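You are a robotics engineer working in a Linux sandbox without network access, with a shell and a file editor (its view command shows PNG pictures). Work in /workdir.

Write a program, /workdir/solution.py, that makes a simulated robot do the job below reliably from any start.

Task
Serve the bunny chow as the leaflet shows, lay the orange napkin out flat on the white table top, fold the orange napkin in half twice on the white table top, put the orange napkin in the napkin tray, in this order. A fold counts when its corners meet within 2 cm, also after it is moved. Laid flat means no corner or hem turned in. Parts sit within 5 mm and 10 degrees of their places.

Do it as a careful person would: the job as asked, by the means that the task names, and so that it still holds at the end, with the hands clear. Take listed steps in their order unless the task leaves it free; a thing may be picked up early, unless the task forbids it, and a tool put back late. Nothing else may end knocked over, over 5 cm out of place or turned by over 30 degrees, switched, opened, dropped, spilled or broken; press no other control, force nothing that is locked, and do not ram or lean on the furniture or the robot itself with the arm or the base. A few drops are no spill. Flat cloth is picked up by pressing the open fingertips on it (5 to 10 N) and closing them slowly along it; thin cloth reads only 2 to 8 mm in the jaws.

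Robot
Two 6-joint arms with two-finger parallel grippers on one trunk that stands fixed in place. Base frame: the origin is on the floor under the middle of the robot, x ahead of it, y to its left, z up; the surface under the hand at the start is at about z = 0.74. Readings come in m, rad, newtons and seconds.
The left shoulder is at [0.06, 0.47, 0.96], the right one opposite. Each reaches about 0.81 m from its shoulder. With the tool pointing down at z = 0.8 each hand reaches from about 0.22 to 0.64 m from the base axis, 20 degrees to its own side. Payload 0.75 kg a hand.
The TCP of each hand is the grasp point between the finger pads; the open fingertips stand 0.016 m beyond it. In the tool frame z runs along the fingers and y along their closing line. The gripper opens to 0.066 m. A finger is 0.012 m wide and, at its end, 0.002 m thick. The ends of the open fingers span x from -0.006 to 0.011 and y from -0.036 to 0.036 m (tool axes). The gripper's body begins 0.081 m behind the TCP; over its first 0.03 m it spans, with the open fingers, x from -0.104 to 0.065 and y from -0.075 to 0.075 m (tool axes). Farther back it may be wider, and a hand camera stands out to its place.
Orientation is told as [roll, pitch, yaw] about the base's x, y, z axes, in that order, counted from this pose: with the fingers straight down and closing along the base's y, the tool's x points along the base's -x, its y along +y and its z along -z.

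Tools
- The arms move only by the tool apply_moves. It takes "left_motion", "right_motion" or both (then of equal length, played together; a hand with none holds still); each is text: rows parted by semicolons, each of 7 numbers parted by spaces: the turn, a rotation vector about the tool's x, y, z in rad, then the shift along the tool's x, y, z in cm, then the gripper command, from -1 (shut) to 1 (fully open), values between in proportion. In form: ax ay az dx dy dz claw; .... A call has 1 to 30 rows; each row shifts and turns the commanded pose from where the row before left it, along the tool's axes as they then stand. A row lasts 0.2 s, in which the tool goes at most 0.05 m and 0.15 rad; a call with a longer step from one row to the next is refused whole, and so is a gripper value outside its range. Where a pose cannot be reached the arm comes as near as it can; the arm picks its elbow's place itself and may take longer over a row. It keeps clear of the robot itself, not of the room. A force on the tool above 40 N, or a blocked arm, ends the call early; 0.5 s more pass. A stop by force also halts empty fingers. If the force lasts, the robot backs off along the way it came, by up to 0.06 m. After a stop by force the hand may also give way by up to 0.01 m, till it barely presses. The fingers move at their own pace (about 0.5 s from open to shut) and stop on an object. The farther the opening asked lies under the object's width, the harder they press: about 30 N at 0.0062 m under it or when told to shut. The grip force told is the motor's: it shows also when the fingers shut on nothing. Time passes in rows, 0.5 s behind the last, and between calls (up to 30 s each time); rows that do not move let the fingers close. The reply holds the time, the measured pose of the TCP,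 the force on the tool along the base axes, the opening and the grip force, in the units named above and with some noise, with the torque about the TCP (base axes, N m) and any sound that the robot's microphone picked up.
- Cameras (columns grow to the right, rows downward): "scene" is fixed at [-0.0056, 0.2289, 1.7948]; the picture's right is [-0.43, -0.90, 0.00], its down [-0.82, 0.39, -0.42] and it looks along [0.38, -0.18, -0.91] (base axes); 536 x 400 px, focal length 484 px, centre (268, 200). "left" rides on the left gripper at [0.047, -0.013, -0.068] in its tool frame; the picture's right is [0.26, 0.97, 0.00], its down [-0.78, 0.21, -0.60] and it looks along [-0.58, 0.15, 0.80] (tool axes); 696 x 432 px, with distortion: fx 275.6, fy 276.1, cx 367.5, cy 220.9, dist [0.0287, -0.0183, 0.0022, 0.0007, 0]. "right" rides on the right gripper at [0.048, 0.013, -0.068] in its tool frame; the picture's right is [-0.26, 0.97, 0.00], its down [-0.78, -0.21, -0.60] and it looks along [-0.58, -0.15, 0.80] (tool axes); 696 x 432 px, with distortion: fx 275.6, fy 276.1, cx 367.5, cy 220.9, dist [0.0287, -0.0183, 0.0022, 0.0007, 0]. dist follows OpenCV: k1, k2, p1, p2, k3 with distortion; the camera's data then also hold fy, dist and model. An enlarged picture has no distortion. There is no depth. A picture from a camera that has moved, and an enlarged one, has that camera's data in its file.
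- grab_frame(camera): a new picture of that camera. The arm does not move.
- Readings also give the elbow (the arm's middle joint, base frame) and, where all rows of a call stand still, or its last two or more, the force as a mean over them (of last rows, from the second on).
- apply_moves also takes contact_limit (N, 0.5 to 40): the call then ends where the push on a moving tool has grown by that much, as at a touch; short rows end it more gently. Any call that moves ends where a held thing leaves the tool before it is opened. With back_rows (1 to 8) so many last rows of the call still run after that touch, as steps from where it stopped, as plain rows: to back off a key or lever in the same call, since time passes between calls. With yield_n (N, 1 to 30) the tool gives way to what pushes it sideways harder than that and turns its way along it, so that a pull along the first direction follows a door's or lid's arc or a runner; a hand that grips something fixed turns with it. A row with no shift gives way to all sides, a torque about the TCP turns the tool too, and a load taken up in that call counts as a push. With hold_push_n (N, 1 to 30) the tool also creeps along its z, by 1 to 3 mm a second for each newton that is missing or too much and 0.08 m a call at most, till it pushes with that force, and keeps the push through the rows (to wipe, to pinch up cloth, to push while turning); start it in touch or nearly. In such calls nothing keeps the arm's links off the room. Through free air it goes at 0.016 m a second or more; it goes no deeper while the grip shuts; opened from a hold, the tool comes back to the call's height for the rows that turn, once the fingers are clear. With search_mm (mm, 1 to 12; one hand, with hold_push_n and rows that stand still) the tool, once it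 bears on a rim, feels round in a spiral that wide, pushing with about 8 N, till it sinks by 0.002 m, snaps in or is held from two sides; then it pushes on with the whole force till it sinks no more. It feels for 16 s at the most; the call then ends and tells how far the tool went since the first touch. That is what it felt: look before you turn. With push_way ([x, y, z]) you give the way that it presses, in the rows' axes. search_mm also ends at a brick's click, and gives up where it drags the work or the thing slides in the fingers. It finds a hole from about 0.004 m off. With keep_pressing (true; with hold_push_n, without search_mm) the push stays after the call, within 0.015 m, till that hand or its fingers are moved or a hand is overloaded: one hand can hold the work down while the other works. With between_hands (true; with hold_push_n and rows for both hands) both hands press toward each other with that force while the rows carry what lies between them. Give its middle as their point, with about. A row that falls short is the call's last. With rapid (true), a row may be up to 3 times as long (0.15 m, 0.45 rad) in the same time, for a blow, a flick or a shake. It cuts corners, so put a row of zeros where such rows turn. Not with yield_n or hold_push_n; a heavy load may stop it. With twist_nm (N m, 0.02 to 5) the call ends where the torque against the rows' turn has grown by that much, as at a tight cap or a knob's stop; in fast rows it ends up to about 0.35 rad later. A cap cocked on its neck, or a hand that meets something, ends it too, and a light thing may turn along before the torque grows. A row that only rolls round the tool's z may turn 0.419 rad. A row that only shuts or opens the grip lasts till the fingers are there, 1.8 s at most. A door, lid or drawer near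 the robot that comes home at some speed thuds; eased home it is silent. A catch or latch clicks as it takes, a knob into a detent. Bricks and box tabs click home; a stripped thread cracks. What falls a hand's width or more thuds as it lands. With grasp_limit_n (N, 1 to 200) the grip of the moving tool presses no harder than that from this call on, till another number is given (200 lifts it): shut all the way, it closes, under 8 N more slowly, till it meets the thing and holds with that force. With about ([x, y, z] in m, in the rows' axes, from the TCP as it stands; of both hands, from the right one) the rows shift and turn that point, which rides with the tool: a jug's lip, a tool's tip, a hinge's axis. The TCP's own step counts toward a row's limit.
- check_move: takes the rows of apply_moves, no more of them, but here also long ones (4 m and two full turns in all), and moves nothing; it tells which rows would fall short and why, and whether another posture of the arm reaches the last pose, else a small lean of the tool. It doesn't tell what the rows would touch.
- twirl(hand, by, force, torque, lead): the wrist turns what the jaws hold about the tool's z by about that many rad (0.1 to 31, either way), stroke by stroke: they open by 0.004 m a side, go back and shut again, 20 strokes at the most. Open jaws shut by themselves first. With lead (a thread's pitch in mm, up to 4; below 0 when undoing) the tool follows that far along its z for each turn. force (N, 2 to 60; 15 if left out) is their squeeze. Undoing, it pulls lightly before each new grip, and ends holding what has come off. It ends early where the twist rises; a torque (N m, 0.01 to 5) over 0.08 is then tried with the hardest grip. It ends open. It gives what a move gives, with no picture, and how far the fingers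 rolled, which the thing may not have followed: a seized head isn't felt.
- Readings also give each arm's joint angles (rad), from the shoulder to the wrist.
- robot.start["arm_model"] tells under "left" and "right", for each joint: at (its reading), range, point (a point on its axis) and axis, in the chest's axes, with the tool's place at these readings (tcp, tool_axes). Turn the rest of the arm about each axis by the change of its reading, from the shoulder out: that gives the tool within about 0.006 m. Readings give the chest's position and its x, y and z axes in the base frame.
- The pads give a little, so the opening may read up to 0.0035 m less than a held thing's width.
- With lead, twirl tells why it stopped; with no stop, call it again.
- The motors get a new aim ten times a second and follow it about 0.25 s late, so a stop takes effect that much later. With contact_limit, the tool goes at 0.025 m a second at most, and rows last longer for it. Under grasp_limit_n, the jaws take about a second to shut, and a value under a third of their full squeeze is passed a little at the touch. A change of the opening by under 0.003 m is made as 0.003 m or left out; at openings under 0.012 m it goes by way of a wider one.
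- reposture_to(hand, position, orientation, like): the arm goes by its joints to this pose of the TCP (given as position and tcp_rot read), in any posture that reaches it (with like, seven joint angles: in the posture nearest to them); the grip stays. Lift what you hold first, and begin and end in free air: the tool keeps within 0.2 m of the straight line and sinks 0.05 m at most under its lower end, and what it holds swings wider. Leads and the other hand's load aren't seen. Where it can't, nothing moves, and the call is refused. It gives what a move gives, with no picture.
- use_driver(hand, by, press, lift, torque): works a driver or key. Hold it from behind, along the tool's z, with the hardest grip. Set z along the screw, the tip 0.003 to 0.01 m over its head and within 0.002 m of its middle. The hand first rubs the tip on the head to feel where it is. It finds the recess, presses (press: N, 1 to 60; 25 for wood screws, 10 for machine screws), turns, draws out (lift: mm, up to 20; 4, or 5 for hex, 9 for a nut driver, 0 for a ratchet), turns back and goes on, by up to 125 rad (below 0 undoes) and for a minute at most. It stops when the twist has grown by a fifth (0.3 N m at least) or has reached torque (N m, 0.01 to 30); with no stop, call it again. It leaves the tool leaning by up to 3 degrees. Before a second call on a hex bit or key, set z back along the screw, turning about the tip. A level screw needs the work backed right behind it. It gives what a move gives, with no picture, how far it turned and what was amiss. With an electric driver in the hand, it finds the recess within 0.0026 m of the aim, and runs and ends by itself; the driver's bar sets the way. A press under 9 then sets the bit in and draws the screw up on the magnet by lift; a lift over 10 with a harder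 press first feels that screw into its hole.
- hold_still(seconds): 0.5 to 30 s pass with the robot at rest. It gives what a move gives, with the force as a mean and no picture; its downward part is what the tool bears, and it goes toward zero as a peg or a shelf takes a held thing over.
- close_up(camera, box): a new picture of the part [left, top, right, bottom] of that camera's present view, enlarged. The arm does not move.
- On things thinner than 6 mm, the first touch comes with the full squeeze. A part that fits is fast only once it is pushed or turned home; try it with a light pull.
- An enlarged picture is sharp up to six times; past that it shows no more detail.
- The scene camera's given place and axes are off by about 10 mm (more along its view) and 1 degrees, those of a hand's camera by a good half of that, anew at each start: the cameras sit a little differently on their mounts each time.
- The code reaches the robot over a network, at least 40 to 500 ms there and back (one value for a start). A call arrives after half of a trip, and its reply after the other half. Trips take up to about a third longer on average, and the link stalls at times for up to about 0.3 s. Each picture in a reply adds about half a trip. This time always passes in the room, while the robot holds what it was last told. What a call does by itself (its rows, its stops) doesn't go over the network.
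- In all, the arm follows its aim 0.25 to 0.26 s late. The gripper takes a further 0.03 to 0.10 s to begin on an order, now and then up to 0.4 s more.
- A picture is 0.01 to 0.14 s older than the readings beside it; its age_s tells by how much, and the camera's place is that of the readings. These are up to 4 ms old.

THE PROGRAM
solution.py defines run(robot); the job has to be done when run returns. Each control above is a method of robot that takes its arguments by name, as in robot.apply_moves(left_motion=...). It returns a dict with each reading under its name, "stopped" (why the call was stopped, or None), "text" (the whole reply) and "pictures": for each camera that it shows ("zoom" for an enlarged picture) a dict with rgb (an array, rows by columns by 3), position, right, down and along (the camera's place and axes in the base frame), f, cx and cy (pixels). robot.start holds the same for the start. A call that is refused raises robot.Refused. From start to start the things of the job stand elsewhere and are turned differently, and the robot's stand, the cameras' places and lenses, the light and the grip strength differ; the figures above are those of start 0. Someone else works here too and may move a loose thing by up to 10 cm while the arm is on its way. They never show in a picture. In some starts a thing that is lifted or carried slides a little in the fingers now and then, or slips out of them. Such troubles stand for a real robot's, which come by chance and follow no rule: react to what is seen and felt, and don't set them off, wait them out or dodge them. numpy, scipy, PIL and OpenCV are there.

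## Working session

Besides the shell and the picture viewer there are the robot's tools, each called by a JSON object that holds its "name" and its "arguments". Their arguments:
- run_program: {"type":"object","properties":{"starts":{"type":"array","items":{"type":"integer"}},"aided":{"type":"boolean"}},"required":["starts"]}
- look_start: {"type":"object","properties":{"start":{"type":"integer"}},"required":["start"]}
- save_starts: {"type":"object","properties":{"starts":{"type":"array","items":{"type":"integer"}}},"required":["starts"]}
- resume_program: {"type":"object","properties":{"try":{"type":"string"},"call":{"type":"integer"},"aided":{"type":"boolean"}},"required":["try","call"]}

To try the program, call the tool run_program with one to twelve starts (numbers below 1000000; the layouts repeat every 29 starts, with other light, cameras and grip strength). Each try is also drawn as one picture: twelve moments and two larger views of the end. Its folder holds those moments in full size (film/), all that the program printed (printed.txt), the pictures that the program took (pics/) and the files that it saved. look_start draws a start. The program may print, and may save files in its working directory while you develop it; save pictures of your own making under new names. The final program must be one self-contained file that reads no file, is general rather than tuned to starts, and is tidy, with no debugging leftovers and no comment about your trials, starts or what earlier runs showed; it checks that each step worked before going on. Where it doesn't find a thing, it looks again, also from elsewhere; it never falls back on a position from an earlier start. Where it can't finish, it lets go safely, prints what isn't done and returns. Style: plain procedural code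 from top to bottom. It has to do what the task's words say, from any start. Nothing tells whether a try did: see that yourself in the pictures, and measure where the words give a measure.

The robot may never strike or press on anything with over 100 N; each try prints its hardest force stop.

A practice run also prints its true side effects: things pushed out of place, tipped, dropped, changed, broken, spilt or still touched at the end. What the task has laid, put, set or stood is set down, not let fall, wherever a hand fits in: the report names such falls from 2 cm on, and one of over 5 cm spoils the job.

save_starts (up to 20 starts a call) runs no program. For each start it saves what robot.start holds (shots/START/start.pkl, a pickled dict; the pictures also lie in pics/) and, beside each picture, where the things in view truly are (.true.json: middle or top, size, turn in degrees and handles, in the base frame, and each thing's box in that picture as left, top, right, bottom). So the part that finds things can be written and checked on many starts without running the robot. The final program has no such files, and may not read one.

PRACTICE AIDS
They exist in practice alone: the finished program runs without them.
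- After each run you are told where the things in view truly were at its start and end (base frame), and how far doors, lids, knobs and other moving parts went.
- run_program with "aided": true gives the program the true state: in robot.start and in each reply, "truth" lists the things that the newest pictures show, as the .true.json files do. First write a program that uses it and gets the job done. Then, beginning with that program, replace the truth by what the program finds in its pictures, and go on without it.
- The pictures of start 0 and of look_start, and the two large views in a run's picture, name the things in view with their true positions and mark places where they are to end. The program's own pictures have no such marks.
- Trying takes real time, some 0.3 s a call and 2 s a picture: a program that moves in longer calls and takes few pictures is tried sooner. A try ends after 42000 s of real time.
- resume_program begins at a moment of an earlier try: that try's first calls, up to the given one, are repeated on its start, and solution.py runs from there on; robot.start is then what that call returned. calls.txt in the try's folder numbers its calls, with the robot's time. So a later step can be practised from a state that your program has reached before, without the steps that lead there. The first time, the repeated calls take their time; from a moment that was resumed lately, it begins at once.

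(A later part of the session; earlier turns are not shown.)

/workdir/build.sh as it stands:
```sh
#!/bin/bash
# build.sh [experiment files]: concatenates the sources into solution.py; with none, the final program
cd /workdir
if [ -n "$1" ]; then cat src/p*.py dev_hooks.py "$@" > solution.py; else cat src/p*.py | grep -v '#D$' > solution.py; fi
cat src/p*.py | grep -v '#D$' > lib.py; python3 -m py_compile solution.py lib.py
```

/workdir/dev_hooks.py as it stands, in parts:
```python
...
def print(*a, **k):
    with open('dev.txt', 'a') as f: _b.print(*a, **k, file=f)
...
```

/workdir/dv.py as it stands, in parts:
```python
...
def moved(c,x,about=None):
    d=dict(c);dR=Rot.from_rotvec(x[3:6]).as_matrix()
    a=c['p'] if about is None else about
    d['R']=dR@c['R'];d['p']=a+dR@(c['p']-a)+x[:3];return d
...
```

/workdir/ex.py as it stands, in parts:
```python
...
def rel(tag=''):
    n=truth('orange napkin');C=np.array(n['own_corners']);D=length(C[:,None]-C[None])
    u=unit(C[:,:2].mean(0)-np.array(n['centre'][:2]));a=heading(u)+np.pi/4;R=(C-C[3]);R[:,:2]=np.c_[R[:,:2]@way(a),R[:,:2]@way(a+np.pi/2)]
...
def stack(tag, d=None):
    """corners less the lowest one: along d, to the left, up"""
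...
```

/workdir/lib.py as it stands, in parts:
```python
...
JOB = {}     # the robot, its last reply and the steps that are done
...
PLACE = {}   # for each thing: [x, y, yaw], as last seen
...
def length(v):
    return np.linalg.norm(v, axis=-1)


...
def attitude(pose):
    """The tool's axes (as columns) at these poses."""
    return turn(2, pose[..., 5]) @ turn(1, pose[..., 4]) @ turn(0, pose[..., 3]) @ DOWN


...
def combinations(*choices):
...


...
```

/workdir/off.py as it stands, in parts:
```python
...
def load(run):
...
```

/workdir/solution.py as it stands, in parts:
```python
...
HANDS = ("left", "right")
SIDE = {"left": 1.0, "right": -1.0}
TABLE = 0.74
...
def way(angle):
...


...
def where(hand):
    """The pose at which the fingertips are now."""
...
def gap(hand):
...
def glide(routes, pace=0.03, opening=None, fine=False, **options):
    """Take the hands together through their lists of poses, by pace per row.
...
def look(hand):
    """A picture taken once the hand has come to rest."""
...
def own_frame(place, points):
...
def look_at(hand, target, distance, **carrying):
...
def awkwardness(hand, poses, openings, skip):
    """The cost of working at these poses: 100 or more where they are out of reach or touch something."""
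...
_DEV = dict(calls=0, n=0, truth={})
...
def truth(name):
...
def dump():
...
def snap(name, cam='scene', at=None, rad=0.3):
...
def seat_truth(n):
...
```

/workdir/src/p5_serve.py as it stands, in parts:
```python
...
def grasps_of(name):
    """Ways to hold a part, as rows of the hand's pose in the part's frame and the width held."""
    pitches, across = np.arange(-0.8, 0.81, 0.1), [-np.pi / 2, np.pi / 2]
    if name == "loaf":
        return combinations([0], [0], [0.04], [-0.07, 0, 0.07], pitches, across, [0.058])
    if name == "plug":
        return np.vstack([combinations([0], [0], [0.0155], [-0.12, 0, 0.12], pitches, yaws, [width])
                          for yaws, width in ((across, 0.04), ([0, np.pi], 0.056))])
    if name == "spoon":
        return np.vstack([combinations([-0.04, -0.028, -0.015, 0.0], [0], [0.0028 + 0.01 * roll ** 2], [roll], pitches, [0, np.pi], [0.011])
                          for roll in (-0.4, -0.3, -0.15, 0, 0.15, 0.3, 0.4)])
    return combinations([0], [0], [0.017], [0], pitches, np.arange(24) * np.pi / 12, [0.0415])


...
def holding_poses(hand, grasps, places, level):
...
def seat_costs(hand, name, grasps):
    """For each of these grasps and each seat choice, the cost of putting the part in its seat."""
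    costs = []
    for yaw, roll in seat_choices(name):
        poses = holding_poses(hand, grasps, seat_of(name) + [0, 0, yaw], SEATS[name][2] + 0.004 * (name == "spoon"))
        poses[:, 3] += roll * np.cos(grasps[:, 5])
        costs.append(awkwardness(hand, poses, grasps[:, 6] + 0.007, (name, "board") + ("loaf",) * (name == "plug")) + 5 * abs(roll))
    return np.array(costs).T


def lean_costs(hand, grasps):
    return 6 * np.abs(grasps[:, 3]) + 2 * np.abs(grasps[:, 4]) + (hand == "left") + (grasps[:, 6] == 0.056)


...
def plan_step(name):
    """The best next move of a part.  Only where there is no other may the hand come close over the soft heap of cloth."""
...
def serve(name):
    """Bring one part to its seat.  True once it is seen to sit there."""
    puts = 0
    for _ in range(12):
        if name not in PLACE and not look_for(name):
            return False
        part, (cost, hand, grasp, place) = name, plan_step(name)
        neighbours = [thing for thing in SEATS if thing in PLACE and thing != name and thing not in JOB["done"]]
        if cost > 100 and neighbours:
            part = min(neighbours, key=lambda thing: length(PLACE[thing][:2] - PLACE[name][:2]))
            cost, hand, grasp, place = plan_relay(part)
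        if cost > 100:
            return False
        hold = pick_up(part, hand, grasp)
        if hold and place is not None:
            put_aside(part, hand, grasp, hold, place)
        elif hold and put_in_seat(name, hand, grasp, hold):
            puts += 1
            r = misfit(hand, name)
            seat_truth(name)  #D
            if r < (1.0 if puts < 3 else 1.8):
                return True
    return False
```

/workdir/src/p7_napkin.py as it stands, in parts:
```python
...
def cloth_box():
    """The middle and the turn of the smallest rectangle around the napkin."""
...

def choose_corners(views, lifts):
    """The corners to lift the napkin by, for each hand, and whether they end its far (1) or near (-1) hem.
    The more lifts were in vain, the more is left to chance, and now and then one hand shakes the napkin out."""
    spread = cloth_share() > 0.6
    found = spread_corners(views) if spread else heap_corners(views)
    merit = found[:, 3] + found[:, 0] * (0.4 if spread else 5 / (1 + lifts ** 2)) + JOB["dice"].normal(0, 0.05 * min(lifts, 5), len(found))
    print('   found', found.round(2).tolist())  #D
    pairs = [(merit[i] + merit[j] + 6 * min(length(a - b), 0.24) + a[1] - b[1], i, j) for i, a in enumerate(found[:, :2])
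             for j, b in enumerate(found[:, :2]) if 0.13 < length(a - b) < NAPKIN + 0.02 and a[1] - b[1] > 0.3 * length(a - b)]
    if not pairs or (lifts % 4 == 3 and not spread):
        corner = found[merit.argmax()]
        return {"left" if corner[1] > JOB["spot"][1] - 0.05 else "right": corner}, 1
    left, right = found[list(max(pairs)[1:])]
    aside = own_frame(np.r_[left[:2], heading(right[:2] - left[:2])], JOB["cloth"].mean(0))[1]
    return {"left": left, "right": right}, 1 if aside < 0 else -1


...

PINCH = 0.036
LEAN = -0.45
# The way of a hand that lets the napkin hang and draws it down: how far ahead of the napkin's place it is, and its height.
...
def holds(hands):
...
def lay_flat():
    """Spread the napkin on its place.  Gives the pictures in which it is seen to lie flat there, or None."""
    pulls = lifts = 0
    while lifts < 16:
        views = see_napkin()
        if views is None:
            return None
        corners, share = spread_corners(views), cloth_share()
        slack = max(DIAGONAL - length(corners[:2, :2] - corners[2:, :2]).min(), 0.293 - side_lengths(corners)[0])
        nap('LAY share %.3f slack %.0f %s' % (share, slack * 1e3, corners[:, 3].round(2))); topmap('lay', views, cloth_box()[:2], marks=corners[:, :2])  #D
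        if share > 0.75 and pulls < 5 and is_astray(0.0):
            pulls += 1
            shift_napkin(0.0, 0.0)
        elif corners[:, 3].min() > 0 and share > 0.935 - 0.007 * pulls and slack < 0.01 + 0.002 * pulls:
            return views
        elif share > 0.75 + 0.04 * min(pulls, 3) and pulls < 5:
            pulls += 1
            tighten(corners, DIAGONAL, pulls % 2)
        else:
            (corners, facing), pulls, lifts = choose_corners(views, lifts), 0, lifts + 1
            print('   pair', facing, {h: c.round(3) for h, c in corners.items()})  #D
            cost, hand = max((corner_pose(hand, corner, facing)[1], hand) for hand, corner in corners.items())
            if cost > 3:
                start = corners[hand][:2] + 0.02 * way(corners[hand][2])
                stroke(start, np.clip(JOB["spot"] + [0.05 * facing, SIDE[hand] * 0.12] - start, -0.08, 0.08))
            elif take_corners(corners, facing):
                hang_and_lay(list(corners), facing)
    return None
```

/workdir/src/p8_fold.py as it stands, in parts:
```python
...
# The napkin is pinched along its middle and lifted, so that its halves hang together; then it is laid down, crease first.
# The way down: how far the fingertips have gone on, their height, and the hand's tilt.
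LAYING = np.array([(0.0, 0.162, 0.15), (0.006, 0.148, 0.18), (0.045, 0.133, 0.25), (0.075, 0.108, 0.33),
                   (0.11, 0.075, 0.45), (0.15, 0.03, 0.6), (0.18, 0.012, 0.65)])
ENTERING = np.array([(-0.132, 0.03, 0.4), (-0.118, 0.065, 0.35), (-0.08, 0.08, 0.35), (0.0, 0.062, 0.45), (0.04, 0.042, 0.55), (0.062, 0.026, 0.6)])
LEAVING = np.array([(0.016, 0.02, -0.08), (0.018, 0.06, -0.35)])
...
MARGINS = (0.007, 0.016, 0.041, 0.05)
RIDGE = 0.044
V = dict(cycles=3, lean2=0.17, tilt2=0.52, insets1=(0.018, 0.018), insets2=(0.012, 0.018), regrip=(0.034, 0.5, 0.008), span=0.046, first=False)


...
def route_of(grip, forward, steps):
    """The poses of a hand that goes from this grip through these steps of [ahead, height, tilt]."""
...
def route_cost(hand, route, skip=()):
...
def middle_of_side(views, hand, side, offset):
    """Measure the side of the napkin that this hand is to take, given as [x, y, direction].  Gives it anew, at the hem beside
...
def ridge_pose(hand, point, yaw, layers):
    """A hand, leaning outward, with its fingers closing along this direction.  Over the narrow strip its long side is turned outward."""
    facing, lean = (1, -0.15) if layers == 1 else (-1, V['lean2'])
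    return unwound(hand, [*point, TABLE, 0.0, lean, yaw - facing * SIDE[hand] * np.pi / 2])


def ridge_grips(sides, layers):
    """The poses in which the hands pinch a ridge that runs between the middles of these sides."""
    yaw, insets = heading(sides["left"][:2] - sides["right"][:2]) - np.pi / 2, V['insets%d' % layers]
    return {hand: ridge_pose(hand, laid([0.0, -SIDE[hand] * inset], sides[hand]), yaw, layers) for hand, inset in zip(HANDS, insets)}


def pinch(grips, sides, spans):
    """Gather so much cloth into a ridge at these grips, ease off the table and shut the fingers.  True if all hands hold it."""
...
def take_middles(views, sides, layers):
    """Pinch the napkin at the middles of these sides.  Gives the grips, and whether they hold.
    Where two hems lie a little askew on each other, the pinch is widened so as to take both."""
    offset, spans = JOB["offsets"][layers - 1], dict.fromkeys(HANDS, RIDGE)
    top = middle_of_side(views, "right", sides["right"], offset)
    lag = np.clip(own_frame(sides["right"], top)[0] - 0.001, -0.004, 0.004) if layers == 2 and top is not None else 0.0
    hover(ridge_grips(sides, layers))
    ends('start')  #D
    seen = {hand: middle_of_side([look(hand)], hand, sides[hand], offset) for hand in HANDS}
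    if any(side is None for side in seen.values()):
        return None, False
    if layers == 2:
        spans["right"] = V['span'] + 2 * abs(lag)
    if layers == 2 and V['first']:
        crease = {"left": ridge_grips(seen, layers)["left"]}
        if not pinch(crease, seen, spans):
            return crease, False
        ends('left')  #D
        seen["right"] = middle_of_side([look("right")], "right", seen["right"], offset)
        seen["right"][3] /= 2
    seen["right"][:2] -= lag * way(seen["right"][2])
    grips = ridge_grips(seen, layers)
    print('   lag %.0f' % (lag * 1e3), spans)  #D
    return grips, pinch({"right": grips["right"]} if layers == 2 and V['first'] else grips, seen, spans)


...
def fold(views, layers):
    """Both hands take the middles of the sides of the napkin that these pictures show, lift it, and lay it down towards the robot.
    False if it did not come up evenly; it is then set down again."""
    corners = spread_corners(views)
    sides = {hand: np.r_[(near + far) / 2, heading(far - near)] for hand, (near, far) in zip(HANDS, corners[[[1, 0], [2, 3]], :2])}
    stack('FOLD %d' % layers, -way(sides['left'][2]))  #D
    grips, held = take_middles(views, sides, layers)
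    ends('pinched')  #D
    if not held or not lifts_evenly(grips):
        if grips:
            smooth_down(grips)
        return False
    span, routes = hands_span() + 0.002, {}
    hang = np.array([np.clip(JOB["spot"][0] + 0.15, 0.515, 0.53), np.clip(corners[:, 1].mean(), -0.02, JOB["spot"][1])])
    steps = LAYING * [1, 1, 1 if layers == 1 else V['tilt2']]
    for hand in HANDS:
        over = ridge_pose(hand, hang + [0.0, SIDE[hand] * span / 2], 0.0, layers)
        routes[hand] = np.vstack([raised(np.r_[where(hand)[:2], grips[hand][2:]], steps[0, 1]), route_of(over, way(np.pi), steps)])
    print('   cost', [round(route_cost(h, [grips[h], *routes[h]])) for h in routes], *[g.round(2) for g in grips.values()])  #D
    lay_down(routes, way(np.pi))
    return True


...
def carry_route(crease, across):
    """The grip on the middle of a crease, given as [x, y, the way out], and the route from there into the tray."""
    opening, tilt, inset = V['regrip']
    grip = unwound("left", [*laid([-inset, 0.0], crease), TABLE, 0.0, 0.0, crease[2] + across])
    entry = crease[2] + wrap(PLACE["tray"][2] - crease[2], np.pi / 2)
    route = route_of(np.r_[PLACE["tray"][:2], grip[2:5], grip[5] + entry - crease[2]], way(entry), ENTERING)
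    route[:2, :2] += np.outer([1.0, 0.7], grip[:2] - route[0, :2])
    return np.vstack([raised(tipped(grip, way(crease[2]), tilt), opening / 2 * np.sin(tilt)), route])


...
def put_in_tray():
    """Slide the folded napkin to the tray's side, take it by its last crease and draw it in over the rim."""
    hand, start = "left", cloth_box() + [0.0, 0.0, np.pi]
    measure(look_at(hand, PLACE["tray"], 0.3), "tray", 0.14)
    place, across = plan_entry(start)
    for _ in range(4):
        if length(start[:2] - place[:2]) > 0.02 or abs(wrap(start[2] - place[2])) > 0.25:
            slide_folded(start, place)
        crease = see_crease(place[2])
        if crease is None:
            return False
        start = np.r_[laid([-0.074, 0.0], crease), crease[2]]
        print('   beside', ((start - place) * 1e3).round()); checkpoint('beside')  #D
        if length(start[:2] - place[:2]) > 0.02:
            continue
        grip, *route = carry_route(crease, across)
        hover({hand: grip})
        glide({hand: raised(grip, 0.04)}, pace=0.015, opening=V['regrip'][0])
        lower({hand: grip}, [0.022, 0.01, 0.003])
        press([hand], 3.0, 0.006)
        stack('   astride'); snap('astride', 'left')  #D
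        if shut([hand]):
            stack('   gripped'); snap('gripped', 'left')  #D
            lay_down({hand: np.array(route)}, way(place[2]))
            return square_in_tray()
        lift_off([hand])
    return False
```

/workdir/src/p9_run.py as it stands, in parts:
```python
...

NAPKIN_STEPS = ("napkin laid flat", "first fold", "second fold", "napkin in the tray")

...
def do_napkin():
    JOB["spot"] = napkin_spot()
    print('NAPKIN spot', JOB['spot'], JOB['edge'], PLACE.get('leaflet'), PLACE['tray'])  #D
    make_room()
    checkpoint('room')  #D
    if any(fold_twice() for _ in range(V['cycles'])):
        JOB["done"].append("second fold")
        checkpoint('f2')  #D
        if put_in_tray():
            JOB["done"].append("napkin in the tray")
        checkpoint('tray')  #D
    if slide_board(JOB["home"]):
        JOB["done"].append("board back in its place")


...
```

View /workdir/runs/178_start69/film.png

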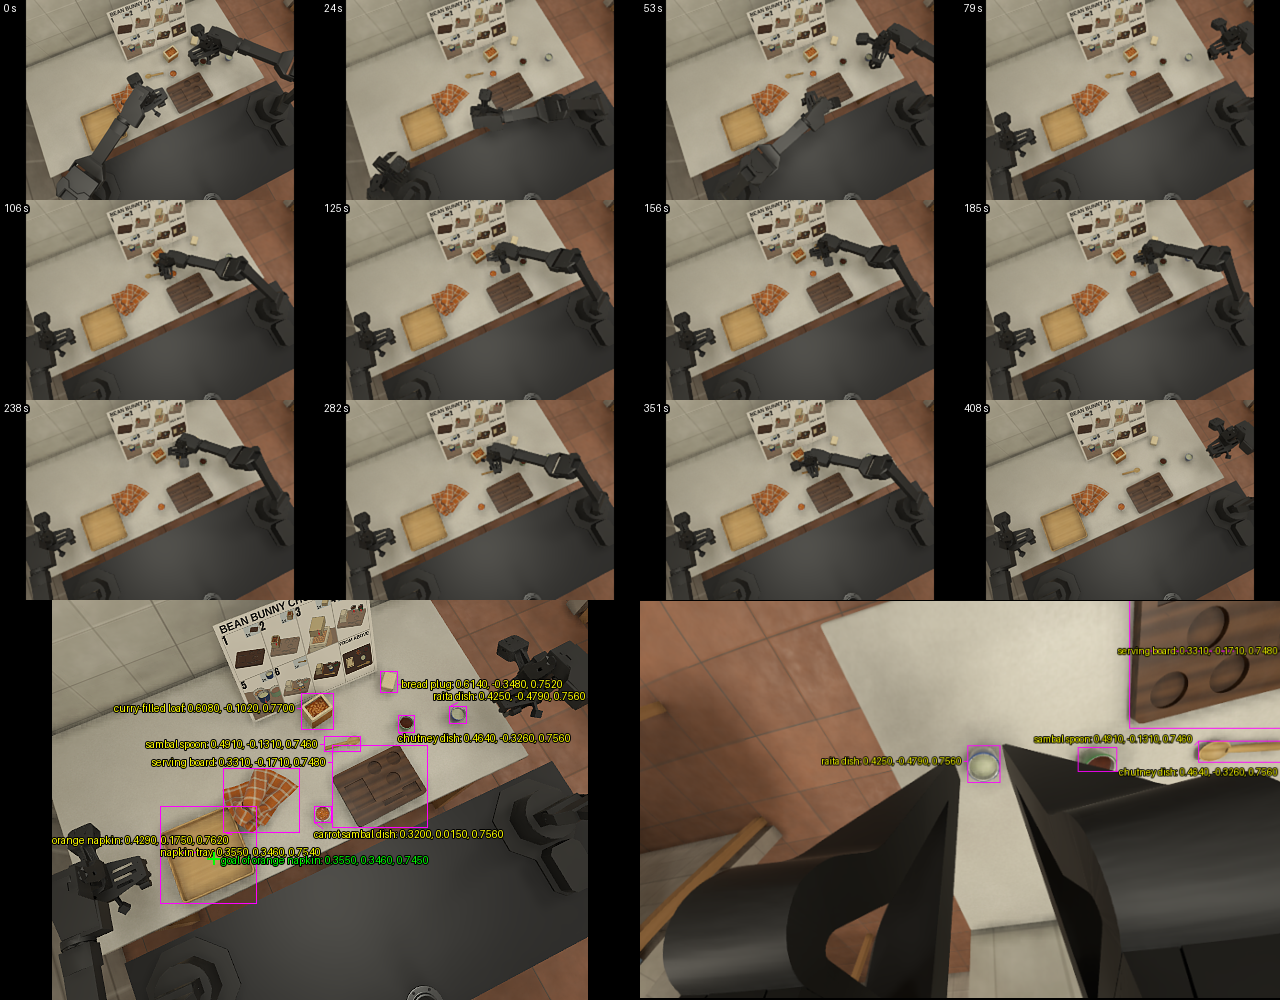

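```bash
cd /workdir; grep -A3 -E "span" runs/178_start59/dev.txt | grep -v "^--" | cut -c1-150 | head -40; echo; for r in runs/17[0-8]_start* runs/16[0-9]_start*; do [ -f $r/dev.txt ] && awk -v r=$r '/^checkpoint flat/{if(!d){print r, n, p, l; d=1}} /pair/{n++; p=p" "$2} /^LAY/{l=$3" "$5}' $r/dev.txt; done | awk '$2>0' | cut -c6-80 | column -c 200
```

```text
   span 0.27919275987626246 [0.0019, 0.002]
 326,167,55 306,-102,53 313,-125,308 333,157,308 open 0.08 top 316 d01,12,23,30,02,13 [270, 256, 283, 253, 387, 364]
   [307] stop: row 1 (left hand): the held thing left the tool; the comman []
 223,-123,1 387,-161,1 542,-119,15 351,-41,5 open 0.33 top 42 d01,12,23,30,02,13 [168, 161, 207, 152, 319, 125]
   span 0.2570060471853534 [0.0018, 0.002]
 338,178,90 296,-91,82 315,-126,296 320,161,274 open 0.1 top 324 d01,12,23,30,02,13 [272, 218, 288, 186, 368, 318]
 370,192,1 317,-90,1 551,-124,0 531,156,0 open 0.76 top 30 d01,12,23,30,02,13 [287, 236, 281, 165, 364, 326]
LAY share 0.808 slack 80 [0.65 0.69 0.9  0.47] 370,192,1 317,-90,1 576,-119,3 533,154,1 open 0.82 top 23 d01,12,23,30,02,13 [287, 261, 276, 167, 373, 
   span 0.26366602533725336 [0.0018, 0.002]
 532,170,306 526,-109,294 527,-114,50 528,177,63 open 0.09 top 320 d01,12,23,30,02,13 [279, 244, 291, 243, 382, 368]
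 299,170,11 290,-113,6 527,-129,1 494,139,1 open 0.8 top 26 d01,12,23,30,02,13 [283, 238, 270, 198, 376, 324]
LAY share 0.834 slack 71 [0.42 0.41 0.55 0.8 ] 298,169,3 266,-111,0 526,-132,1 495,139,1 open 0.86 top 20 d01,12,23,30,02,13 [282, 261, 273, 199, 378,
   span 0.2569086848531327 [0.0018, 0.0018]
 535,173,288 520,-86,292 533,-84,58 516,167,116 open 0.11 top 320 d01,12,23,30,02,13 [259, 234, 258, 173, 345, 308]
 296,175,5 284,-90,1 520,-106,1 481,157,1 open 0.79 top 28 d01,12,23,30,02,13 [265, 237, 266, 186, 359, 316]
LAY share 0.812 slack 48 [0.   0.47 0.77 0.79] 270,163,1 267,-100,1 523,-109,1 480,156,1 open 0.84 top 20 d01,12,23,30,02,13 [263, 256, 268, 210, 371,
   span 0.2496985761286924 [0.002, 0.0018]
 533,172,300 520,-89,286 539,-116,62 521,149,81 open 0.08 top 322 d01,12,23,30,02,13 [262, 226, 266, 221, 374, 314]
 298,172,6 281,-95,1 526,-119,1 505,143,1 open 0.82 top 28 d01,12,23,30,02,13 [268, 246, 263, 209, 370, 327]
LAY share 0.836 slack 53 [0.   0.71 0.63 0.8 ] 270,170,1 274,-93,1 524,-123,1 504,143,1 open 0.86 top 16 d01,12,23,30,02,13 [263, 252, 267, 236, 388, 
   span 0.25740687265343953 [0.0023, 0.0019]
 533,175,297 534,-90,289 540,-119,63 518,149,78 open 0.09 top 319 d01,12,23,30,02,13 [265, 228, 269, 221, 376, 319]
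 300,178,3 291,-93,1 522,-119,1 506,144,1 open 0.82 top 29 d01,12,23,30,02,13 [271, 232, 263, 209, 371, 320]
LAY share 0.855 slack 52 [0.   0.69 0.74 0.76] 268,176,1 286,-87,1 522,-119,1 506,144,1 open 0.88 top 17 d01,12,23,30,02,13 [264, 238, 263, 240, 389, 
   span 0.2710396489795842 [0.0019, 0.0019]
 534,182,302 529,-88,280 530,-129,84 521,134,85 open 0.1 top 322 d01,12,23,30,02,13 [271, 200, 263, 223, 380, 296]
 301,186,7 294,-92,0 493,-138,1 498,122,1 open 0.78 top 28 d01,12,23,30,02,13 [278, 204, 260, 207, 377, 296]
LAY share 0.805 slack 64 [0.   0.52 0.36 0.77] 277,182,1 278,-94,0 493,-140,1 499,122,1 open 0.83 top 19 d01,12,23,30,02,13 [276, 220, 262, 230, 388, 
   span 0.276040712647747 [0.0023, 0.0027]
 531,178,291 535,-104,307 533,-131,87 524,136,80 open 0.1 top 321 d01,12,23,30,02,13 [282, 222, 267, 215, 370, 331]
 290,178,0 294,-105,13 495,-138,1 503,120,1 open 0.77 top 30 d01,12,23,30,02,13 [283, 204, 258, 221, 377, 307]
LAY share 0.787 slack 61 [0.   0.49 0.45 0.8 ] 278,176,1 289,-106,4 491,-143,1 503,121,1 open 0.81 top 21 d01,12,23,30,02,13 [282, 205, 264, 232, 384,
   span 0.2675648033657613 [0.0022, 0.0039]
 535,167,290 536,-110,307 535,-132,93 529,129,89 open 0.1 top 327 d01,12,23,30,02,13 [278, 215, 261, 205, 358, 324]
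 302,174,0 298,-110,14 498,-138,1 506,121,1 open 0.75 top 30 d01,12,23,30,02,13 [284, 202, 259, 211, 368, 311]
LAY share 0.791 slack 56 [0.   0.71 0.58 0.77] 317,176,1 273,-108,3 479,-154,1 506,111,1 open 0.81 top 20 d01,12,23,30,02,13 [287, 211, 266, 200, 368,
   span 0.2676093733045047 [0.0019, 0.0033]
 544,178,278 534,-104,309 523,-127,91 526,144,110 open 0.1 top 327 d01,12,23,30,02,13 [284, 219, 272, 172, 358, 318]
 329,177,1 297,-103,14 503,-130,1 483,138,1 open 0.74 top 29 d01,12,23,30,02,13 [282, 208, 269, 159, 353, 305]
LAY share 0.767 slack 73 [0.   0.48 0.85 0.75] 330,174,1 278,-110,1 504,-130,1 484,138,1 open 0.79 top 22 d01,12,23,30,02,13 [289, 227, 269, 158, 350,
bash: column: command not found
```

```bash
cd /workdir; grep -vE "^   (grip|held|aim|EST|pressed|end|TRUE|seen|touch|pull|found|corner|take|tested)" runs/178_start42/dev.txt | cut -c1-170 | sed -n 1,75p
```

```text
checkpoint served call 216 time 309.5
NAPKIN spot [0.4022 0.0115] 0.17500000000000007 [ 0.5872 -0.0805 -0.076 ] [0.3221 0.3066 1.5415]
   slide [ 0.3136 -0.2151  4.744 ] [ 0.3131 -0.2978]
   push right [ 0.3101 -0.1032  0.747   0.      0.3     1.6024] 0.30059784107865556
   slide [ 0.3155 -0.2755  4.7468] [ 0.3131 -0.2978]
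   push right [ 0.3116 -0.1635  0.747   0.      0.3     1.6053] 0.3005978410786554
   slide [ 0.3167 -0.2979  4.7521] [ 0.3131 -0.2978]
checkpoint room call 240 time 357.9
LAY share 0.335 slack 185 [0.   0.87 0.41 0.91] 351,74,0 337,7,15 470,-67,1 454,163,3 open 0.35 top 60 d01,12,23,30,02,13 [70, 153, 231, 136, 185, 195]
   pair 1 {'left': array([0.449, 0.169, 4.48 , 0.797]), 'right': array([ 0.465, -0.061,  1.76 ,  0.857])}
   span 0.2611802562149624 [0.0016, 0.002]
 305,144,58 276,-126,62 295,-136,307 308,146,301 open 0.11 top 322 d01,12,23,30,02,13 [272, 246, 282, 243, 375, 363]
 288,151,1 290,-136,1 526,-135,9 540,143,7 open 0.85 top 25 d01,12,23,30,02,13 [287, 236, 278, 252, 372, 375]
LAY share 0.912 slack 34 [0.   0.89 0.95 0.8 ] 336,187,1 291,-98,1 569,-144,1 590,144,1 open 0.95 top 19 d01,12,23,30,02,13 [289, 282, 289, 258, 405, 385]
LAY share 0.883 slack 30 [0.   0.94 0.98 0.83] 345,182,1 294,-97,1 575,-129,1 604,158,1 open 0.93 top 11 d01,12,23,30,02,13 [284, 283, 288, 260, 387, 401]
LAY share 0.900 slack 27 [0.   0.88 0.93 0.79] 281,145,1 259,-136,1 543,-144,1 549,143,1 open 0.93 top 13 d01,12,23,30,02,13 [282, 284, 287, 268, 390, 402]
LAY share 0.935 slack 16 [0.   0.9  0.96 0.89] 274,158,1 256,-134,2 549,-148,1 546,144,1 open 0.97 top 13 d01,12,23,30,02,13 [293, 293, 292, 272, 411, 402]
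LAY share 0.945 slack 12 [0.   0.81 0.95 0.84] 271,155,1 255,-137,2 550,-145,1 550,150,1 open 0.97 top 8 d01,12,23,30,02,13 [292, 295, 295, 279, 410, 412]
LAY share 0.945 slack 10 [0.   0.87 0.94 0.73] 269,156,1 257,-136,2 553,-139,1 552,157,1 open 0.98 top 10 d01,12,23,30,02,13 [292, 296, 296, 283, 409, 416]
   pair -1 {'left': array([0.261, 0.157, 5.52 , 0.868]), 'right': array([ 0.253, -0.135,  0.8  ,  0.939])}
   span 0.267719384869963 [0.0018, 0.0016]
 517,149,306 503,-137,296 511,-125,51 527,168,70 open 0.09 top 322 d01,12,23,30,02,13 [287, 245, 294, 237, 374, 380]
 280,150,13 275,-139,3 511,-136,1 508,158,1 open 0.81 top 29 d01,12,23,30,02,13 [289, 236, 294, 228, 368, 377]
LAY share 0.779 slack 53 [0.   0.85 0.81 0.81] 258,150,1 232,-134,1 470,-168,1 502,126,1 open 0.81 top 18 d01,12,23,30,02,13 [285, 240, 296, 245, 382, 375]
LAY share 0.855 slack 39 [0.56 0.8  0.88 0.84] 245,150,1 233,-143,1 485,-144,1 518,143,1 open 0.89 top 13 d01,12,23,30,02,13 [293, 252, 289, 273, 380, 404]
LAY share 0.952 slack 3 [0.47 0.77 0.98 0.89] 234,164,1 203,-128,1 492,-160,1 521,135,1 open 0.99 top 9 d01,12,23,30,02,13 [294, 291, 296, 288, 414, 413]
   stripes [-0.43  0.53]   stripes [ 0.52 -0.45]checkpoint flat call 496 time 844.0
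FOLD 1 2>1: -291,6,0 3>0: -288,3,0 | z 1 top 9 
   middle right ahead -3 taken 2 hem 3 score 0.67
   middle left ahead -1 taken 0 hem 0 score 0.57
   middle right ahead -2 taken 2 hem 5 score 0.60
   lag 0 {'left': 0.044, 'right': 0.044}
LIFTED 1 seen [[116, 118], [116, 118]] true [105 122 114 123] [ 21  18 -21 -24] h [44, 43] [0.0016, 0.0022] False
LAY share 0.820 slack 68 [0.53 0.74 0.87 0.82] 252,171,1 203,-119,1 423,-168,1 510,115,2 open 0.85 top 25 d01,12,23,30,02,13 [294, 225, 296, 264, 380, 386]
LAY share 0.818 slack 91 [0.57 0.75 0.87 0.78] 250,140,1 283,-152,1 485,-154,1 533,137,2 open 0.85 top 21 d01,12,23,30,02,13 [294, 202, 295, 283, 376, 382]
LAY share 0.963 slack 2 [0.71 0.83 0.89 0.74] 250,130,1 271,-166,1 561,-140,1 536,156,2 open 1.0 top 8 d01,12,23,30,02,13 [297, 291, 297, 287, 412, 417]
   stripes [-0.38  0.57]   stripes [ 0.56 -0.31]checkpoint flat2 call 575 time 1003.1
FOLD 1 2>1: -291,2,0 3>0: -287,2,1 | z 1 top 8 
   middle right ahead 1 taken 2 hem 3 score 0.46
   middle left ahead -3 taken 2 hem 1 score 0.52
   middle right ahead 2 taken 2 hem 5 score 0.61
   lag 0 {'left': 0.044, 'right': 0.044}
LIFTED 1 seen [[115, 116], [116, 116]] true [105 120 114 120] [ 13  14 -23 -24] h [45, 44] [0.0016, 0.002] False
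LAY share 0.910 slack 26 [0.62 0.72 0.83 0.83] 254,130,1 287,-163,1 554,-139,1 532,156,2 open 0.94 top 15 d01,12,23,30,02,13 [295, 268, 296, 279, 403, 402]
LAY share 0.960 slack 3 [0.57 0.83 0.84 0.82] 251,138,1 264,-157,1 554,-147,1 540,150,2 open 1.0 top 8 d01,12,23,30,02,13 [295, 290, 297, 289, 416, 413]
   stripes [-0.41  0.56]   stripes [ 0.56 -0.33]checkpoint flat3 call 630 time 1111.5
FOLD 1 2>1: -290,2,0 3>0: -289,0,1 | z 1 top 8 
   middle right ahead -2 taken 4 hem 4 score 0.58
   middle left ahead -3 taken 2 hem 1 score 0.54
   middle right ahead -2 taken 2 hem 6 score 0.59
   lag 0 {'left': 0.044, 'right': 0.044}
LIFTED 1 seen [[116, 116], [116, 116]] true [107 120 114 122] [ 15  12 -23 -26] h [45, 43] [0.0018, 0.0016] True
   cost [0, 5] [ 0.39  0.13  0.74  0.   -0.15 -1.52] [ 0.4  -0.12  0.74  0.   -0.15  1.62]
   hang 2>1: -2,-1,3 3>0: -12,-1,5 | z 19 top 167 
   low [10, 11] [0.0018, 0.0016] 2>1: -4,-1,0 3>0: -1,-1,2 | z 3 top 22 
   off 2>1: -4,-1,0 3>0: -1,-1,2 | z 3 top 10 
L2 share 0.487 [0.69 0.89 0.9  0.84] [-3. -1.  0.  0.] 485,141,1 484,-155,3 488,-154,3 486,142,3 open 0.52 top 10 d01,12,23,30,02,13 [296, 4, 296, 2, 295, 297]
   CHECK 2 ok true 4
STRIP share 0.483 [0.84 0.86 0.93 0.54] [144. 146. 297. 297.] 2>1: -1,2,1 3>0: -1,1,2 | z 2 top 10 
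checkpoint turned call 690 time 1242.2
FOLD 2 1>2: 1,-2,-1 0>2: -296,-1,-2 3>2: -297,0,0 | z 3 top 10 max 298
VARIANT B 1
   middle right ahead 2 taken 0 hem -1 score 0.62
   middle left ahead 0 taken 2 hem 1 score 0.55
   middle right ahead 1 taken 0 hem 2 score 0.68
   lag 1 {'left': 0.044, 'right': np.float64(0.04800000000000009)}
   pinched U 34 L 23 shift 1/2 y -1,-2 top 20
LIFTED 2 seen [[119, 118], [123, 129]] true [114 124 118 133] [-22 -16 -19 -12] h [45, 44] [0.0022, 0.0018] True
STRIP share 0.423 [0.76 0.78 0.81 0.58] [140. 145. 249. 279.] 1>2: -8,9,0 0>2: -259,80,2 3>2: -265,76,3 | z 1 top 24 max 276
STRIP share 0.483 [0.8  0.88 0.98 0.62] [146. 147. 294. 302.] 1>2: 0,4,0 0>2: -272,105,0 3>2: -278,101,2 | z 2 top 10 max 296
STRIP share 0.475 [0.76 0.87 0.92 0.55] [146. 148. 290. 292.] 1>2: -1,4,-1 0>2: -289,12,0 3>2: -292,7,2 | z 2 top 10 max 292
checkpoint turned2 call 765 time 1389.2
FOLD 2 1>2: -1,4,-1 0>2: -289,3,0 3>2: -292,-3,2 | z 2 top 10 max 292
VARIANT C 2
   middle right ahead 2 taken 4 hem -0 score 0.59
```

```bash
cd /workdir; cat > t63.py <<'E'
import glob,re,sys
out=[]
for r in sorted(sum((glob.glob('runs/%s_start*'%k) for k in sys.argv[1:]),[])):
    try: L=open(r+'/dev.txt').read().split('\n')
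    except: continue
    s='';done=False
    for l in L:
        if l.startswith('LAY'): s+=' %s'%l.split()[2][2:4]
        if l.startswith('   pair'): s+=' ['+l.split()[1]+']' if l.split()[1] in ('1','-1') else ' [?]'
        if 'checkpoint flat' in l: done=True;break
    if s: print(r[5:].replace('start',''),s[:150],'OK' if done else 'NO')
E
python3 t63.py '16[0-9]' '17[0-9]'
```

```text
174_54  24 [?] 79 [?] 87 90 92 OK
174_55  29 [?] 89 93 93 OK
174_56  28 [?] 87 91 11 [?] 93 77 [?] 91 90 90 93 OK
174_57  28 [?] 85 87 93 94 OK
174_58  26 [?] 89 94 OK
174_59  36 [?] 31 [?] 48 [?] 36 [?] NO
174_60  25 [?] 88 95 OK
174_61  27 [?] 29 [?] 29 [?] 32 [?] NO
174_62  34 [?] 89 96 OK
174_63  26 [?] 86 89 94 OK
174_64  27 [?] 36 [?] 89 94 OK
174_65  31 [?] 44 [?] 89 95 95 OK
178_42  33 [1] 91 88 90 93 94 94 [-1] 77 85 95 OK
178_54  24 [1] 91 93 94 OK
178_55  30 [1] 88 96 OK
178_56  28 [1] 91 93 OK
178_59  36 [1] 35 [1] 80 85 84 88 88 88 [-1] 83 80 88 83 [-1] 81 85 85 87 86 [-1] 83 88 87 87 88 87 [-1] 85 85 85 86 86 [-1] 80 86 84 84 [-1] 78 83 81 [-1] 7 NO
178_61  27 [1] 91 95 OK
178_64  27 [1] 37 [1] 84 94 OK
178_66  25 [1] 90 94 OK
178_67  31 [1] 89 94 OK
178_68  28 [1] 35 [1] 90 95 95 OK
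178_70  28 [1] 91 94 OK
```

```bash
cd /workdir; cp -r src src_bak_0600; python3 - <<'E'
import re
def sub(f,a,b,n=1):
    s=open(f).read();assert s.count(a)>=1,(f,a);open(f,'w').write(s.replace(a,b) if n==0 else s.replace(a,b,n))
f='src/p5_serve.py'
sub(f,"""        return combinations([0], [0], [0.04], [-0.07, 0, 0.07], pitches, across, [0.058])
""","""        grasps = combinations([0], [0], [0.04], [-0.36, -0.25, -0.15, -0.07, 0, 0.07, 0.15, 0.25, 0.36], pitches, across, [0.058])
        grasps[:, 0] = -0.01 * grasps[:, 3] * np.sin(grasps[:, 5])
        return grasps
""")
sub(f,"""    return np.array(costs).T


def lean_costs(hand, grasps):
    return 6 * np.abs(grasps[:, 3]) + 2 * np.abs(grasps[:, 4]) + (hand == "left") + (grasps[:, 6] == 0.056)
""","""    return np.transpose(costs + 100 * is_askew(grasps))


def is_askew(grasps):
    \"\"\"True for grasps that tip the loaf: they only serve to fetch it from afar.\"\"\"
    return (grasps[:, 6] > 0.057) & (np.abs(grasps[:, 3]) > 0.1)


def lean_costs(hand, grasps):
    return (6 + 60 * is_askew(grasps)) * np.abs(grasps[:, 3]) + 2 * np.abs(grasps[:, 4]) + (hand == "left") + (grasps[:, 6] == 0.056)
""")
sub(f,"""    puts = 0
    for _ in range(12):""","""    puts, moved = 0, [name]
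    for _ in range(12):""")
sub(f,"""thing in PLACE and thing != name and thing not in JOB["done"]]
        if cost > 100 and neighbours:
            part = min(neighbours, key=lambda thing: length(PLACE[thing][:2] - PLACE[name][:2]))
""","""thing in PLACE and thing not in moved + JOB["done"]]
        if cost > 100 and neighbours:
            part = min(neighbours, key=lambda thing: length(PLACE[thing][:2] - PLACE[name][:2]))
            moved.append(part)
""")
E
./build.sh; cat > t62.py <<'E'
from off import *
import time
d=load('178_start69')
JOB['done']=[]
e=d['log'][-1]
for P in ([.585,-.171,.21],[.608,-.1076,.18],[.61,-.05,.0],[.62,-.2,.6],[.56,0,-.2]):
    PLACE['loaf']=np.array(P);t=time.time()
    c,h,g,p=plan_step('loaf');print(P,round(c,1),h,g,p,round(time.time()-t,1))
    if g is not None:
        pose=holding_poses(h,g,PLACE['loaf'],0.);z=attitude(pose)[:,2];print('   fingers',z.round(2),'offset',((pose[:2]-P[:2])*1e3).round(1))
E
python3 t62.py; grep -n "SIZE = " -A4 src/p2_sight.py
```

```text
[0.585, -0.171, 0.21] 1.2 right [ 0.0007  0.      0.04    0.07    0.1    -1.5708  0.058 ] None 0.1
   fingers [ 0.05  0.11 -0.99] offset [0.7 0.1]
[0.608, -0.1076, 0.18] 18.5 right [ 0.0025  0.      0.04    0.25    0.3    -1.5708  0.058 ] [ 0.608  -0.2326  5.9396] 0.5
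   fingers [ 0.19  0.33 -0.93] offset [2.5 0.4]
[0.61, -0.05, 0.0] 19.1 right [ 0.0025  0.      0.04    0.25    0.6    -1.5708  0.058 ] [ 0.585  -0.2     4.7124] 0.5
   fingers [ 0.25  0.55 -0.8 ] offset [2.5 0. ]
[0.62, -0.2, 0.6] 11.3 right [ 0.0015  0.      0.04   -0.15   -0.      1.5708  0.058 ] [ 0.57   -0.225   1.1236] 0.5
   fingers [ 0.12  0.08 -0.99] offset [1.2 0.8]
[0.56, 0, -0.2] 2.3 right [-0.      0.      0.04    0.     -0.7     1.5708  0.058 ] None 0.0
   fingers [ 0.13  0.63 -0.76] offset [0. 0.]
197:SIZE = {"board": (0.112, 0.083, 0.01, BOARD_TOP), "tray": (0.1025, 0.1025, 0.012, 0.028),
198-        "loaf": (0.029, 0.038, 0.004, 0.06), "plug": (0.02, 0.028, 0.005, 0.024),
199-        "spoon": (0.0555, 0.015, 0.012, 0.012), "heap": (0.07, 0.07, 0.07, 0.06),
200-        **{dish: (0.0222, 0.0222, 0.0222, 0.032) for dish in DISHES}}
201-FOOTPRINT = {name: rounded(*size[:3]) for name, size in SIZE.items()}
```

```bash
cd /workdir; python3 - <<'E'
def sub(f,a,b,n=1):
    s=open(f).read();assert s.count(a)>=1,(f,a);open(f,'w').write(s.replace(a,b) if n==0 else s.replace(a,b,n))
f='src/p7_napkin.py'
sub(f,'''def choose_corners(views, lifts):
    """The corners to lift the napkin by, for each hand, and whether they end its far (1) or near (-1) hem.
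    The more lifts were in vain, the more is left to chance, and now and then one hand shakes the napkin out."""''',
'''def choose_corners(views, lifts, facing):
    """The corners to lift the napkin by, for each hand, and whether they end its far (1) or near (-1) hem; the hem that was
    held last is shunned.  The more lifts were in vain, the more is left to chance, and now and then one hand shakes the napkin out."""''')
sub(f,"""    merit = found[:, 3] + found[:, 0] * (0.4 if spread else 5 / (1 + lifts ** 2)) + JOB""","""    farness = -0.6 * facing * min(lifts, 3) + 0.2 if spread else 5 / (1 + lifts ** 2)
    merit = found[:, 3] + farness * found[:, 0] + JOB""")
sub(f,"(lifts % 4 == 3 and not spread):","(lifts + 1) % (6 if spread else 4) == 0:")
sub(f,"""    pulls = lifts = 0
    while lifts < 16:""","""    pulls, lifts, facing = 0, 0, 1
    while lifts < MOST_LIFTS:""")
sub(f,"choose_corners(views, lifts), 0","choose_corners(views, lifts, facing), 0")
sub(f,"PINCH = 0.036\n","MOST_LIFTS = 16\nPINCH = 0.036\n")
f='src/p8_fold.py'
sub(f,"""V = dict(cycles=3, lean2=0.17, tilt2=0.52, insets1=(0.018, 0.018), insets2=(0.012, 0.018), regrip=(0.034, 0.5, 0.008), span=0.046, first=False)
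""","")
sub(f,"""# The way down: how far the fingertips have gone on, their height, and the hand's tilt.
LAYING = np.array([(0.0, 0.162, 0.15), (0.006, 0.148, 0.18), (0.045, 0.133, 0.25), (0.075, 0.108, 0.33),
                   (0.11, 0.075, 0.45), (0.15, 0.03, 0.6), (0.18, 0.012, 0.65)])
""","""# The way down, for one layer and for two: how far the fingertips have gone on, their height, and the hand's tilt.
LAYING = {1: np.array([(0.0, 0.162, 0.15), (0.006, 0.148, 0.18), (0.045, 0.133, 0.25), (0.075, 0.108, 0.33),
                       (0.11, 0.075, 0.45), (0.15, 0.03, 0.6), (0.18, 0.012, 0.65)]),
          2: np.array([(0.0, 0.162, 0.08), (0.0, 0.142, 0.1), (0.03, 0.127, 0.12), (0.07, 0.112, 0.16), (0.1, 0.095, 0.2),
                       (0.135, 0.062, 0.26), (0.165, 0.03, 0.31), (0.19, 0.012, 0.34)])}
""")
sub(f,"(-1, V['lean2'])","(-1, 0.17)")
sub(f,"V['insets%d' % layers]","(0.018 if layers == 1 else 0.012, 0.018)")
sub(f,"""        spans["right"] = V['span'] + 2 * abs(lag)
    if layers == 2 and V['first']:
        crease = {"left": ridge_grips(seen, layers)["left"]}
        if not pinch(crease, seen, spans):
            return crease, False
        ends('left')  #D
        seen["right"] = middle_of_side([look("right")], "right", seen["right"], offset)
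        seen["right"][3] /= 2
""","""        spans["right"] += 0.003 + min(abs(lag), 0.0025)
""")
sub(f,"""pinch({"right": grips["right"]} if layers == 2 and V['first'] else grips, seen, spans)""","pinch(grips, seen, spans)")
sub(f,"""    steps = LAYING * [1, 1, 1 if layers == 1 else V['tilt2']]
""","""    steps = LAYING[layers]
    _DEV['hang'] = hang, span  #D
""")
sub(f,"opening, tilt, inset = V['regrip']","opening, tilt, inset = ASTRIDE, 0.5, 0.008")
sub(f,"opening=V['regrip'][0])","opening=ASTRIDE)")
sub(f,"RIDGE = 0.044\n","RIDGE = 0.044\nASTRIDE = 0.034\n")
f='src/p9_run.py'
sub(f,"range(V['cycles'])","range(MOST_CYCLES)")
sub(f,'''NAPKIN_STEPS = (''','''MOST_CYCLES = 3
NAPKIN_STEPS = (''')
E
grep -n "V\[" src/*.py
cat > e67.py <<'E'
_lil=lies_in_layers
def extra_views(layers):
    b=cloth_box()
    JOB['tag']='extra%d'%layers
    if layers==4:
        for h,off,d in (('left',(.03,-.03),.2),('right',(.05,-.05),.2)):
            v=look_at(h,b[:2]+off,d)
    JOB['tag']=None
def lies_in_layers(layers):
    global spread_corners
    sc=spread_corners;got=[]
    def keep(v): got.append(sc(v));return got[-1]
    spread_corners=keep;JOB['tag']='L%d'%layers
    try: r=_lil(layers)
    finally: spread_corners=sc;JOB['tag']=None
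    C=np.array(truth('orange napkin')['own_corners']);D=length(C[:,None]-C[None])
    bad=D.max() if layers==4 else np.sort(D,1)[:,1].max()
    print('   CHECK',layers,'ok' if r is not None else 'BAD','true %d'%round(bad*1e3))
    if got: extra_views(layers)
    if layers==4: rel('F2')
    return got[-1] if got and bad<(.05 if layers==4 else .03) else None
_ck=checkpoint
def checkpoint(tag):
    n=_DEV.setdefault('cks',{});n[tag]=n.get(tag,0)+1;_ck(tag if n[tag]==1 else '%s%d'%(tag,n[tag]))
def ends(tag):
    n=truth('orange napkin');C=np.array(n['own_corners']);d,lf,Q=_DEV['stack']
    if len(Q)<3: return
    o=[Q[0][1],Q[0][0],Q[2][0],Q[1][0]]
    if tag=='start': _DEV['C0']=C;return
    D=(C-_DEV['C0'])*1e3;a=-D[o,:2]@d;b=-D[o,:2]@lf
    print('  ',tag,'U %.0f L %.0f shift %.0f/%.0f y %.0f,%.0f'%(a[0]-a[2],a[1]-a[3],(a[0]+a[2])/2,(a[1]+a[3])/2,b[0],b[2]),'top',round(n['top_z']*1e3-740))
def START(): return int(_os.getcwd().split('start')[-1])
def judge(reaches,yaw):
    C=np.array(truth('orange napkin')['own_corners']);d,lf,Q=_DEV['stack']
    if len(Q)==3:
        o=[Q[0][1],Q[2][0],Q[0][0],Q[1][0]];r=own_frame(np.r_[where('right')[:2],yaw],C[o])*1e3;r[::2,0]*=-1
        ok=abs(r[0,0]-r[1,0])<16 and abs(r[2,0]-r[3,0])<22 and np.abs(r[:2,0]-r[2:,0]).max()<17
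    else:
        o=[Q[1][1],Q[1][0],Q[0][1],Q[0][0]];r=np.vstack([own_frame(np.r_[where(h)[:2],yaw],C[o[2*i:2*i+2]]) for i,h in enumerate(HANDS)])*1e3;r[::2,0]*=-1
        ok=abs(r[0,0]-r[1,0])<20 and abs(r[2,0]-r[3,0])<20
    print('LIFTED',len(Q)-1,'seen',(reaches*1e3).round().astype(int).tolist(),'true',r[:,0].round().astype(int),r[:,1].round().astype(int),'h',[round((where(h)[2]-TABLE)*1e3) for h in HANDS],[gap(h) for h in HANDS],ok)
    _DEV['att']=_DEV.get('att',0)+(len(Q)==3)
    return holds(HANDS) and (ok or _DEV['att']>=3)
_run=run
def run(robot):
    try: _run(robot)
    finally:
        print('END',JOB['done'],JOB['reply']['time'])
        for n in JOB['done'][:6]: seat_truth(n)
        dump()
MOST_CYCLES=1;MOST_LIFTS=6
E
cat > e68.py <<'E'
PATHS=dict(P0=(0,LAYING[1]*[1,1,.52]),P1=(0,LAYING[2]),P2=(.02,np.c_[LAYING[2][:,0]*1.1,LAYING[2][:,1],np.linspace(.3,.35,8)]))
_ld=lay_down
def lay_down(routes,forward):
    if len(routes)==1 or len(_DEV['stack'][2])<3: return _ld(routes,forward)
    hang,span=_DEV['hang'];first={h:r[0] for h,r in routes.items()}
    order=[['P1','P0','P2'],['P2','P0','P1']][START()%2]
    for k,name in enumerate(order):
        dx,steps=PATHS[name]
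        R={h:np.vstack([first[h],route_of(ridge_pose(h,hang+[dx,SIDE[h]*span/2],0.,2),forward,steps)]) for h in HANDS}
        print('PATH',name,[round(route_cost(h,R[h][1:])) for h in HANDS])
        if k==2: return _ld(R,forward)
        glide({h:r[:2] for h,r in R.items()},pace=.015);stack('   hang')
        glide({h:r[2:-3] for h,r in R.items()},pace=.015)
        glide({h:r[-3:] for h,r in R.items()},pace=.012)
        stack('   low %s %s'%([round((where(h)[2]-TABLE)*1e3) for h in R],[gap(h) for h in R]));snap('low'+name,at=np.mean([where(h)[:3] for h in R],0)+[.07,0,0],rad=.13)
        glide({h:r[[-3,-5]] for h,r in R.items()},pace=.015)
        first={h:r[1] for h,r in R.items()}
E
./build.sh ex.py e67.py e68.py && python3 undef.py solution.py; cat > t64.py <<'E'
from off import *
d=load('178_start64')
PATHS=dict(P0=(0,LAYING[1]*[1,1,.52]),P1=(0,LAYING[2]),P2=(.02,np.c_[LAYING[2][:,0]*1.1,LAYING[2][:,1],np.linspace(.3,.35,8)]))
for hang in ([.515,0.],[.53,.03],[.53,-.02]):
  for n,(dx,steps) in PATHS.items():
    print(hang,n,[awkwardness(h,route_of(ridge_pose(h,np.array(hang)+[dx,SIDE[h]*.06],0.,2),way(np.pi),steps),np.full(len(steps),.024),['heap','board']).round().astype(int).tolist() for h in HANDS])
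E
python3 t64.py
```

```text
src/p8_fold.py:163:    _DEV['hang'] = hang, span  #D
undefined []
[0.515, 0.0] P0 [[2, 0, 0, 0, 0, 1, 200], [200, 0, 0, 0, 0, 6, 200]]
[0.515, 0.0] P1 [[2, 0, 0, 0, 0, 0, 1, 200], [200, 0, 0, 0, 0, 0, 2, 200]]
[0.515, 0.0] P2 [[0, 0, 0, 0, 0, 0, 200, 200], [0, 0, 0, 0, 0, 0, 2, 200]]
[0.53, 0.03] P0 [[2, 0, 0, 0, 0, 0, 200], [200, 200, 0, 0, 0, 6, 108]]
[0.53, 0.03] P1 [[0, 0, 0, 0, 0, 0, 0, 200], [200, 200, 0, 0, 0, 0, 2, 200]]
[0.53, 0.03] P2 [[0, 0, 0, 0, 0, 0, 1, 200], [200, 3, 0, 0, 0, 0, 3, 200]]
[0.53, -0.02] P0 [[200, 200, 0, 0, 0, 2, 200], [3, 0, 0, 0, 0, 5, 112]]
[0.53, -0.02] P1 [[200, 200, 0, 0, 0, 0, 1, 200], [2, 0, 0, 0, 0, 0, 3, 200]]
[0.53, -0.02] P2 [[3, 2, 0, 0, 0, 0, 1, 200], [0, 0, 0, 0, 0, 0, 5, 200]]
```

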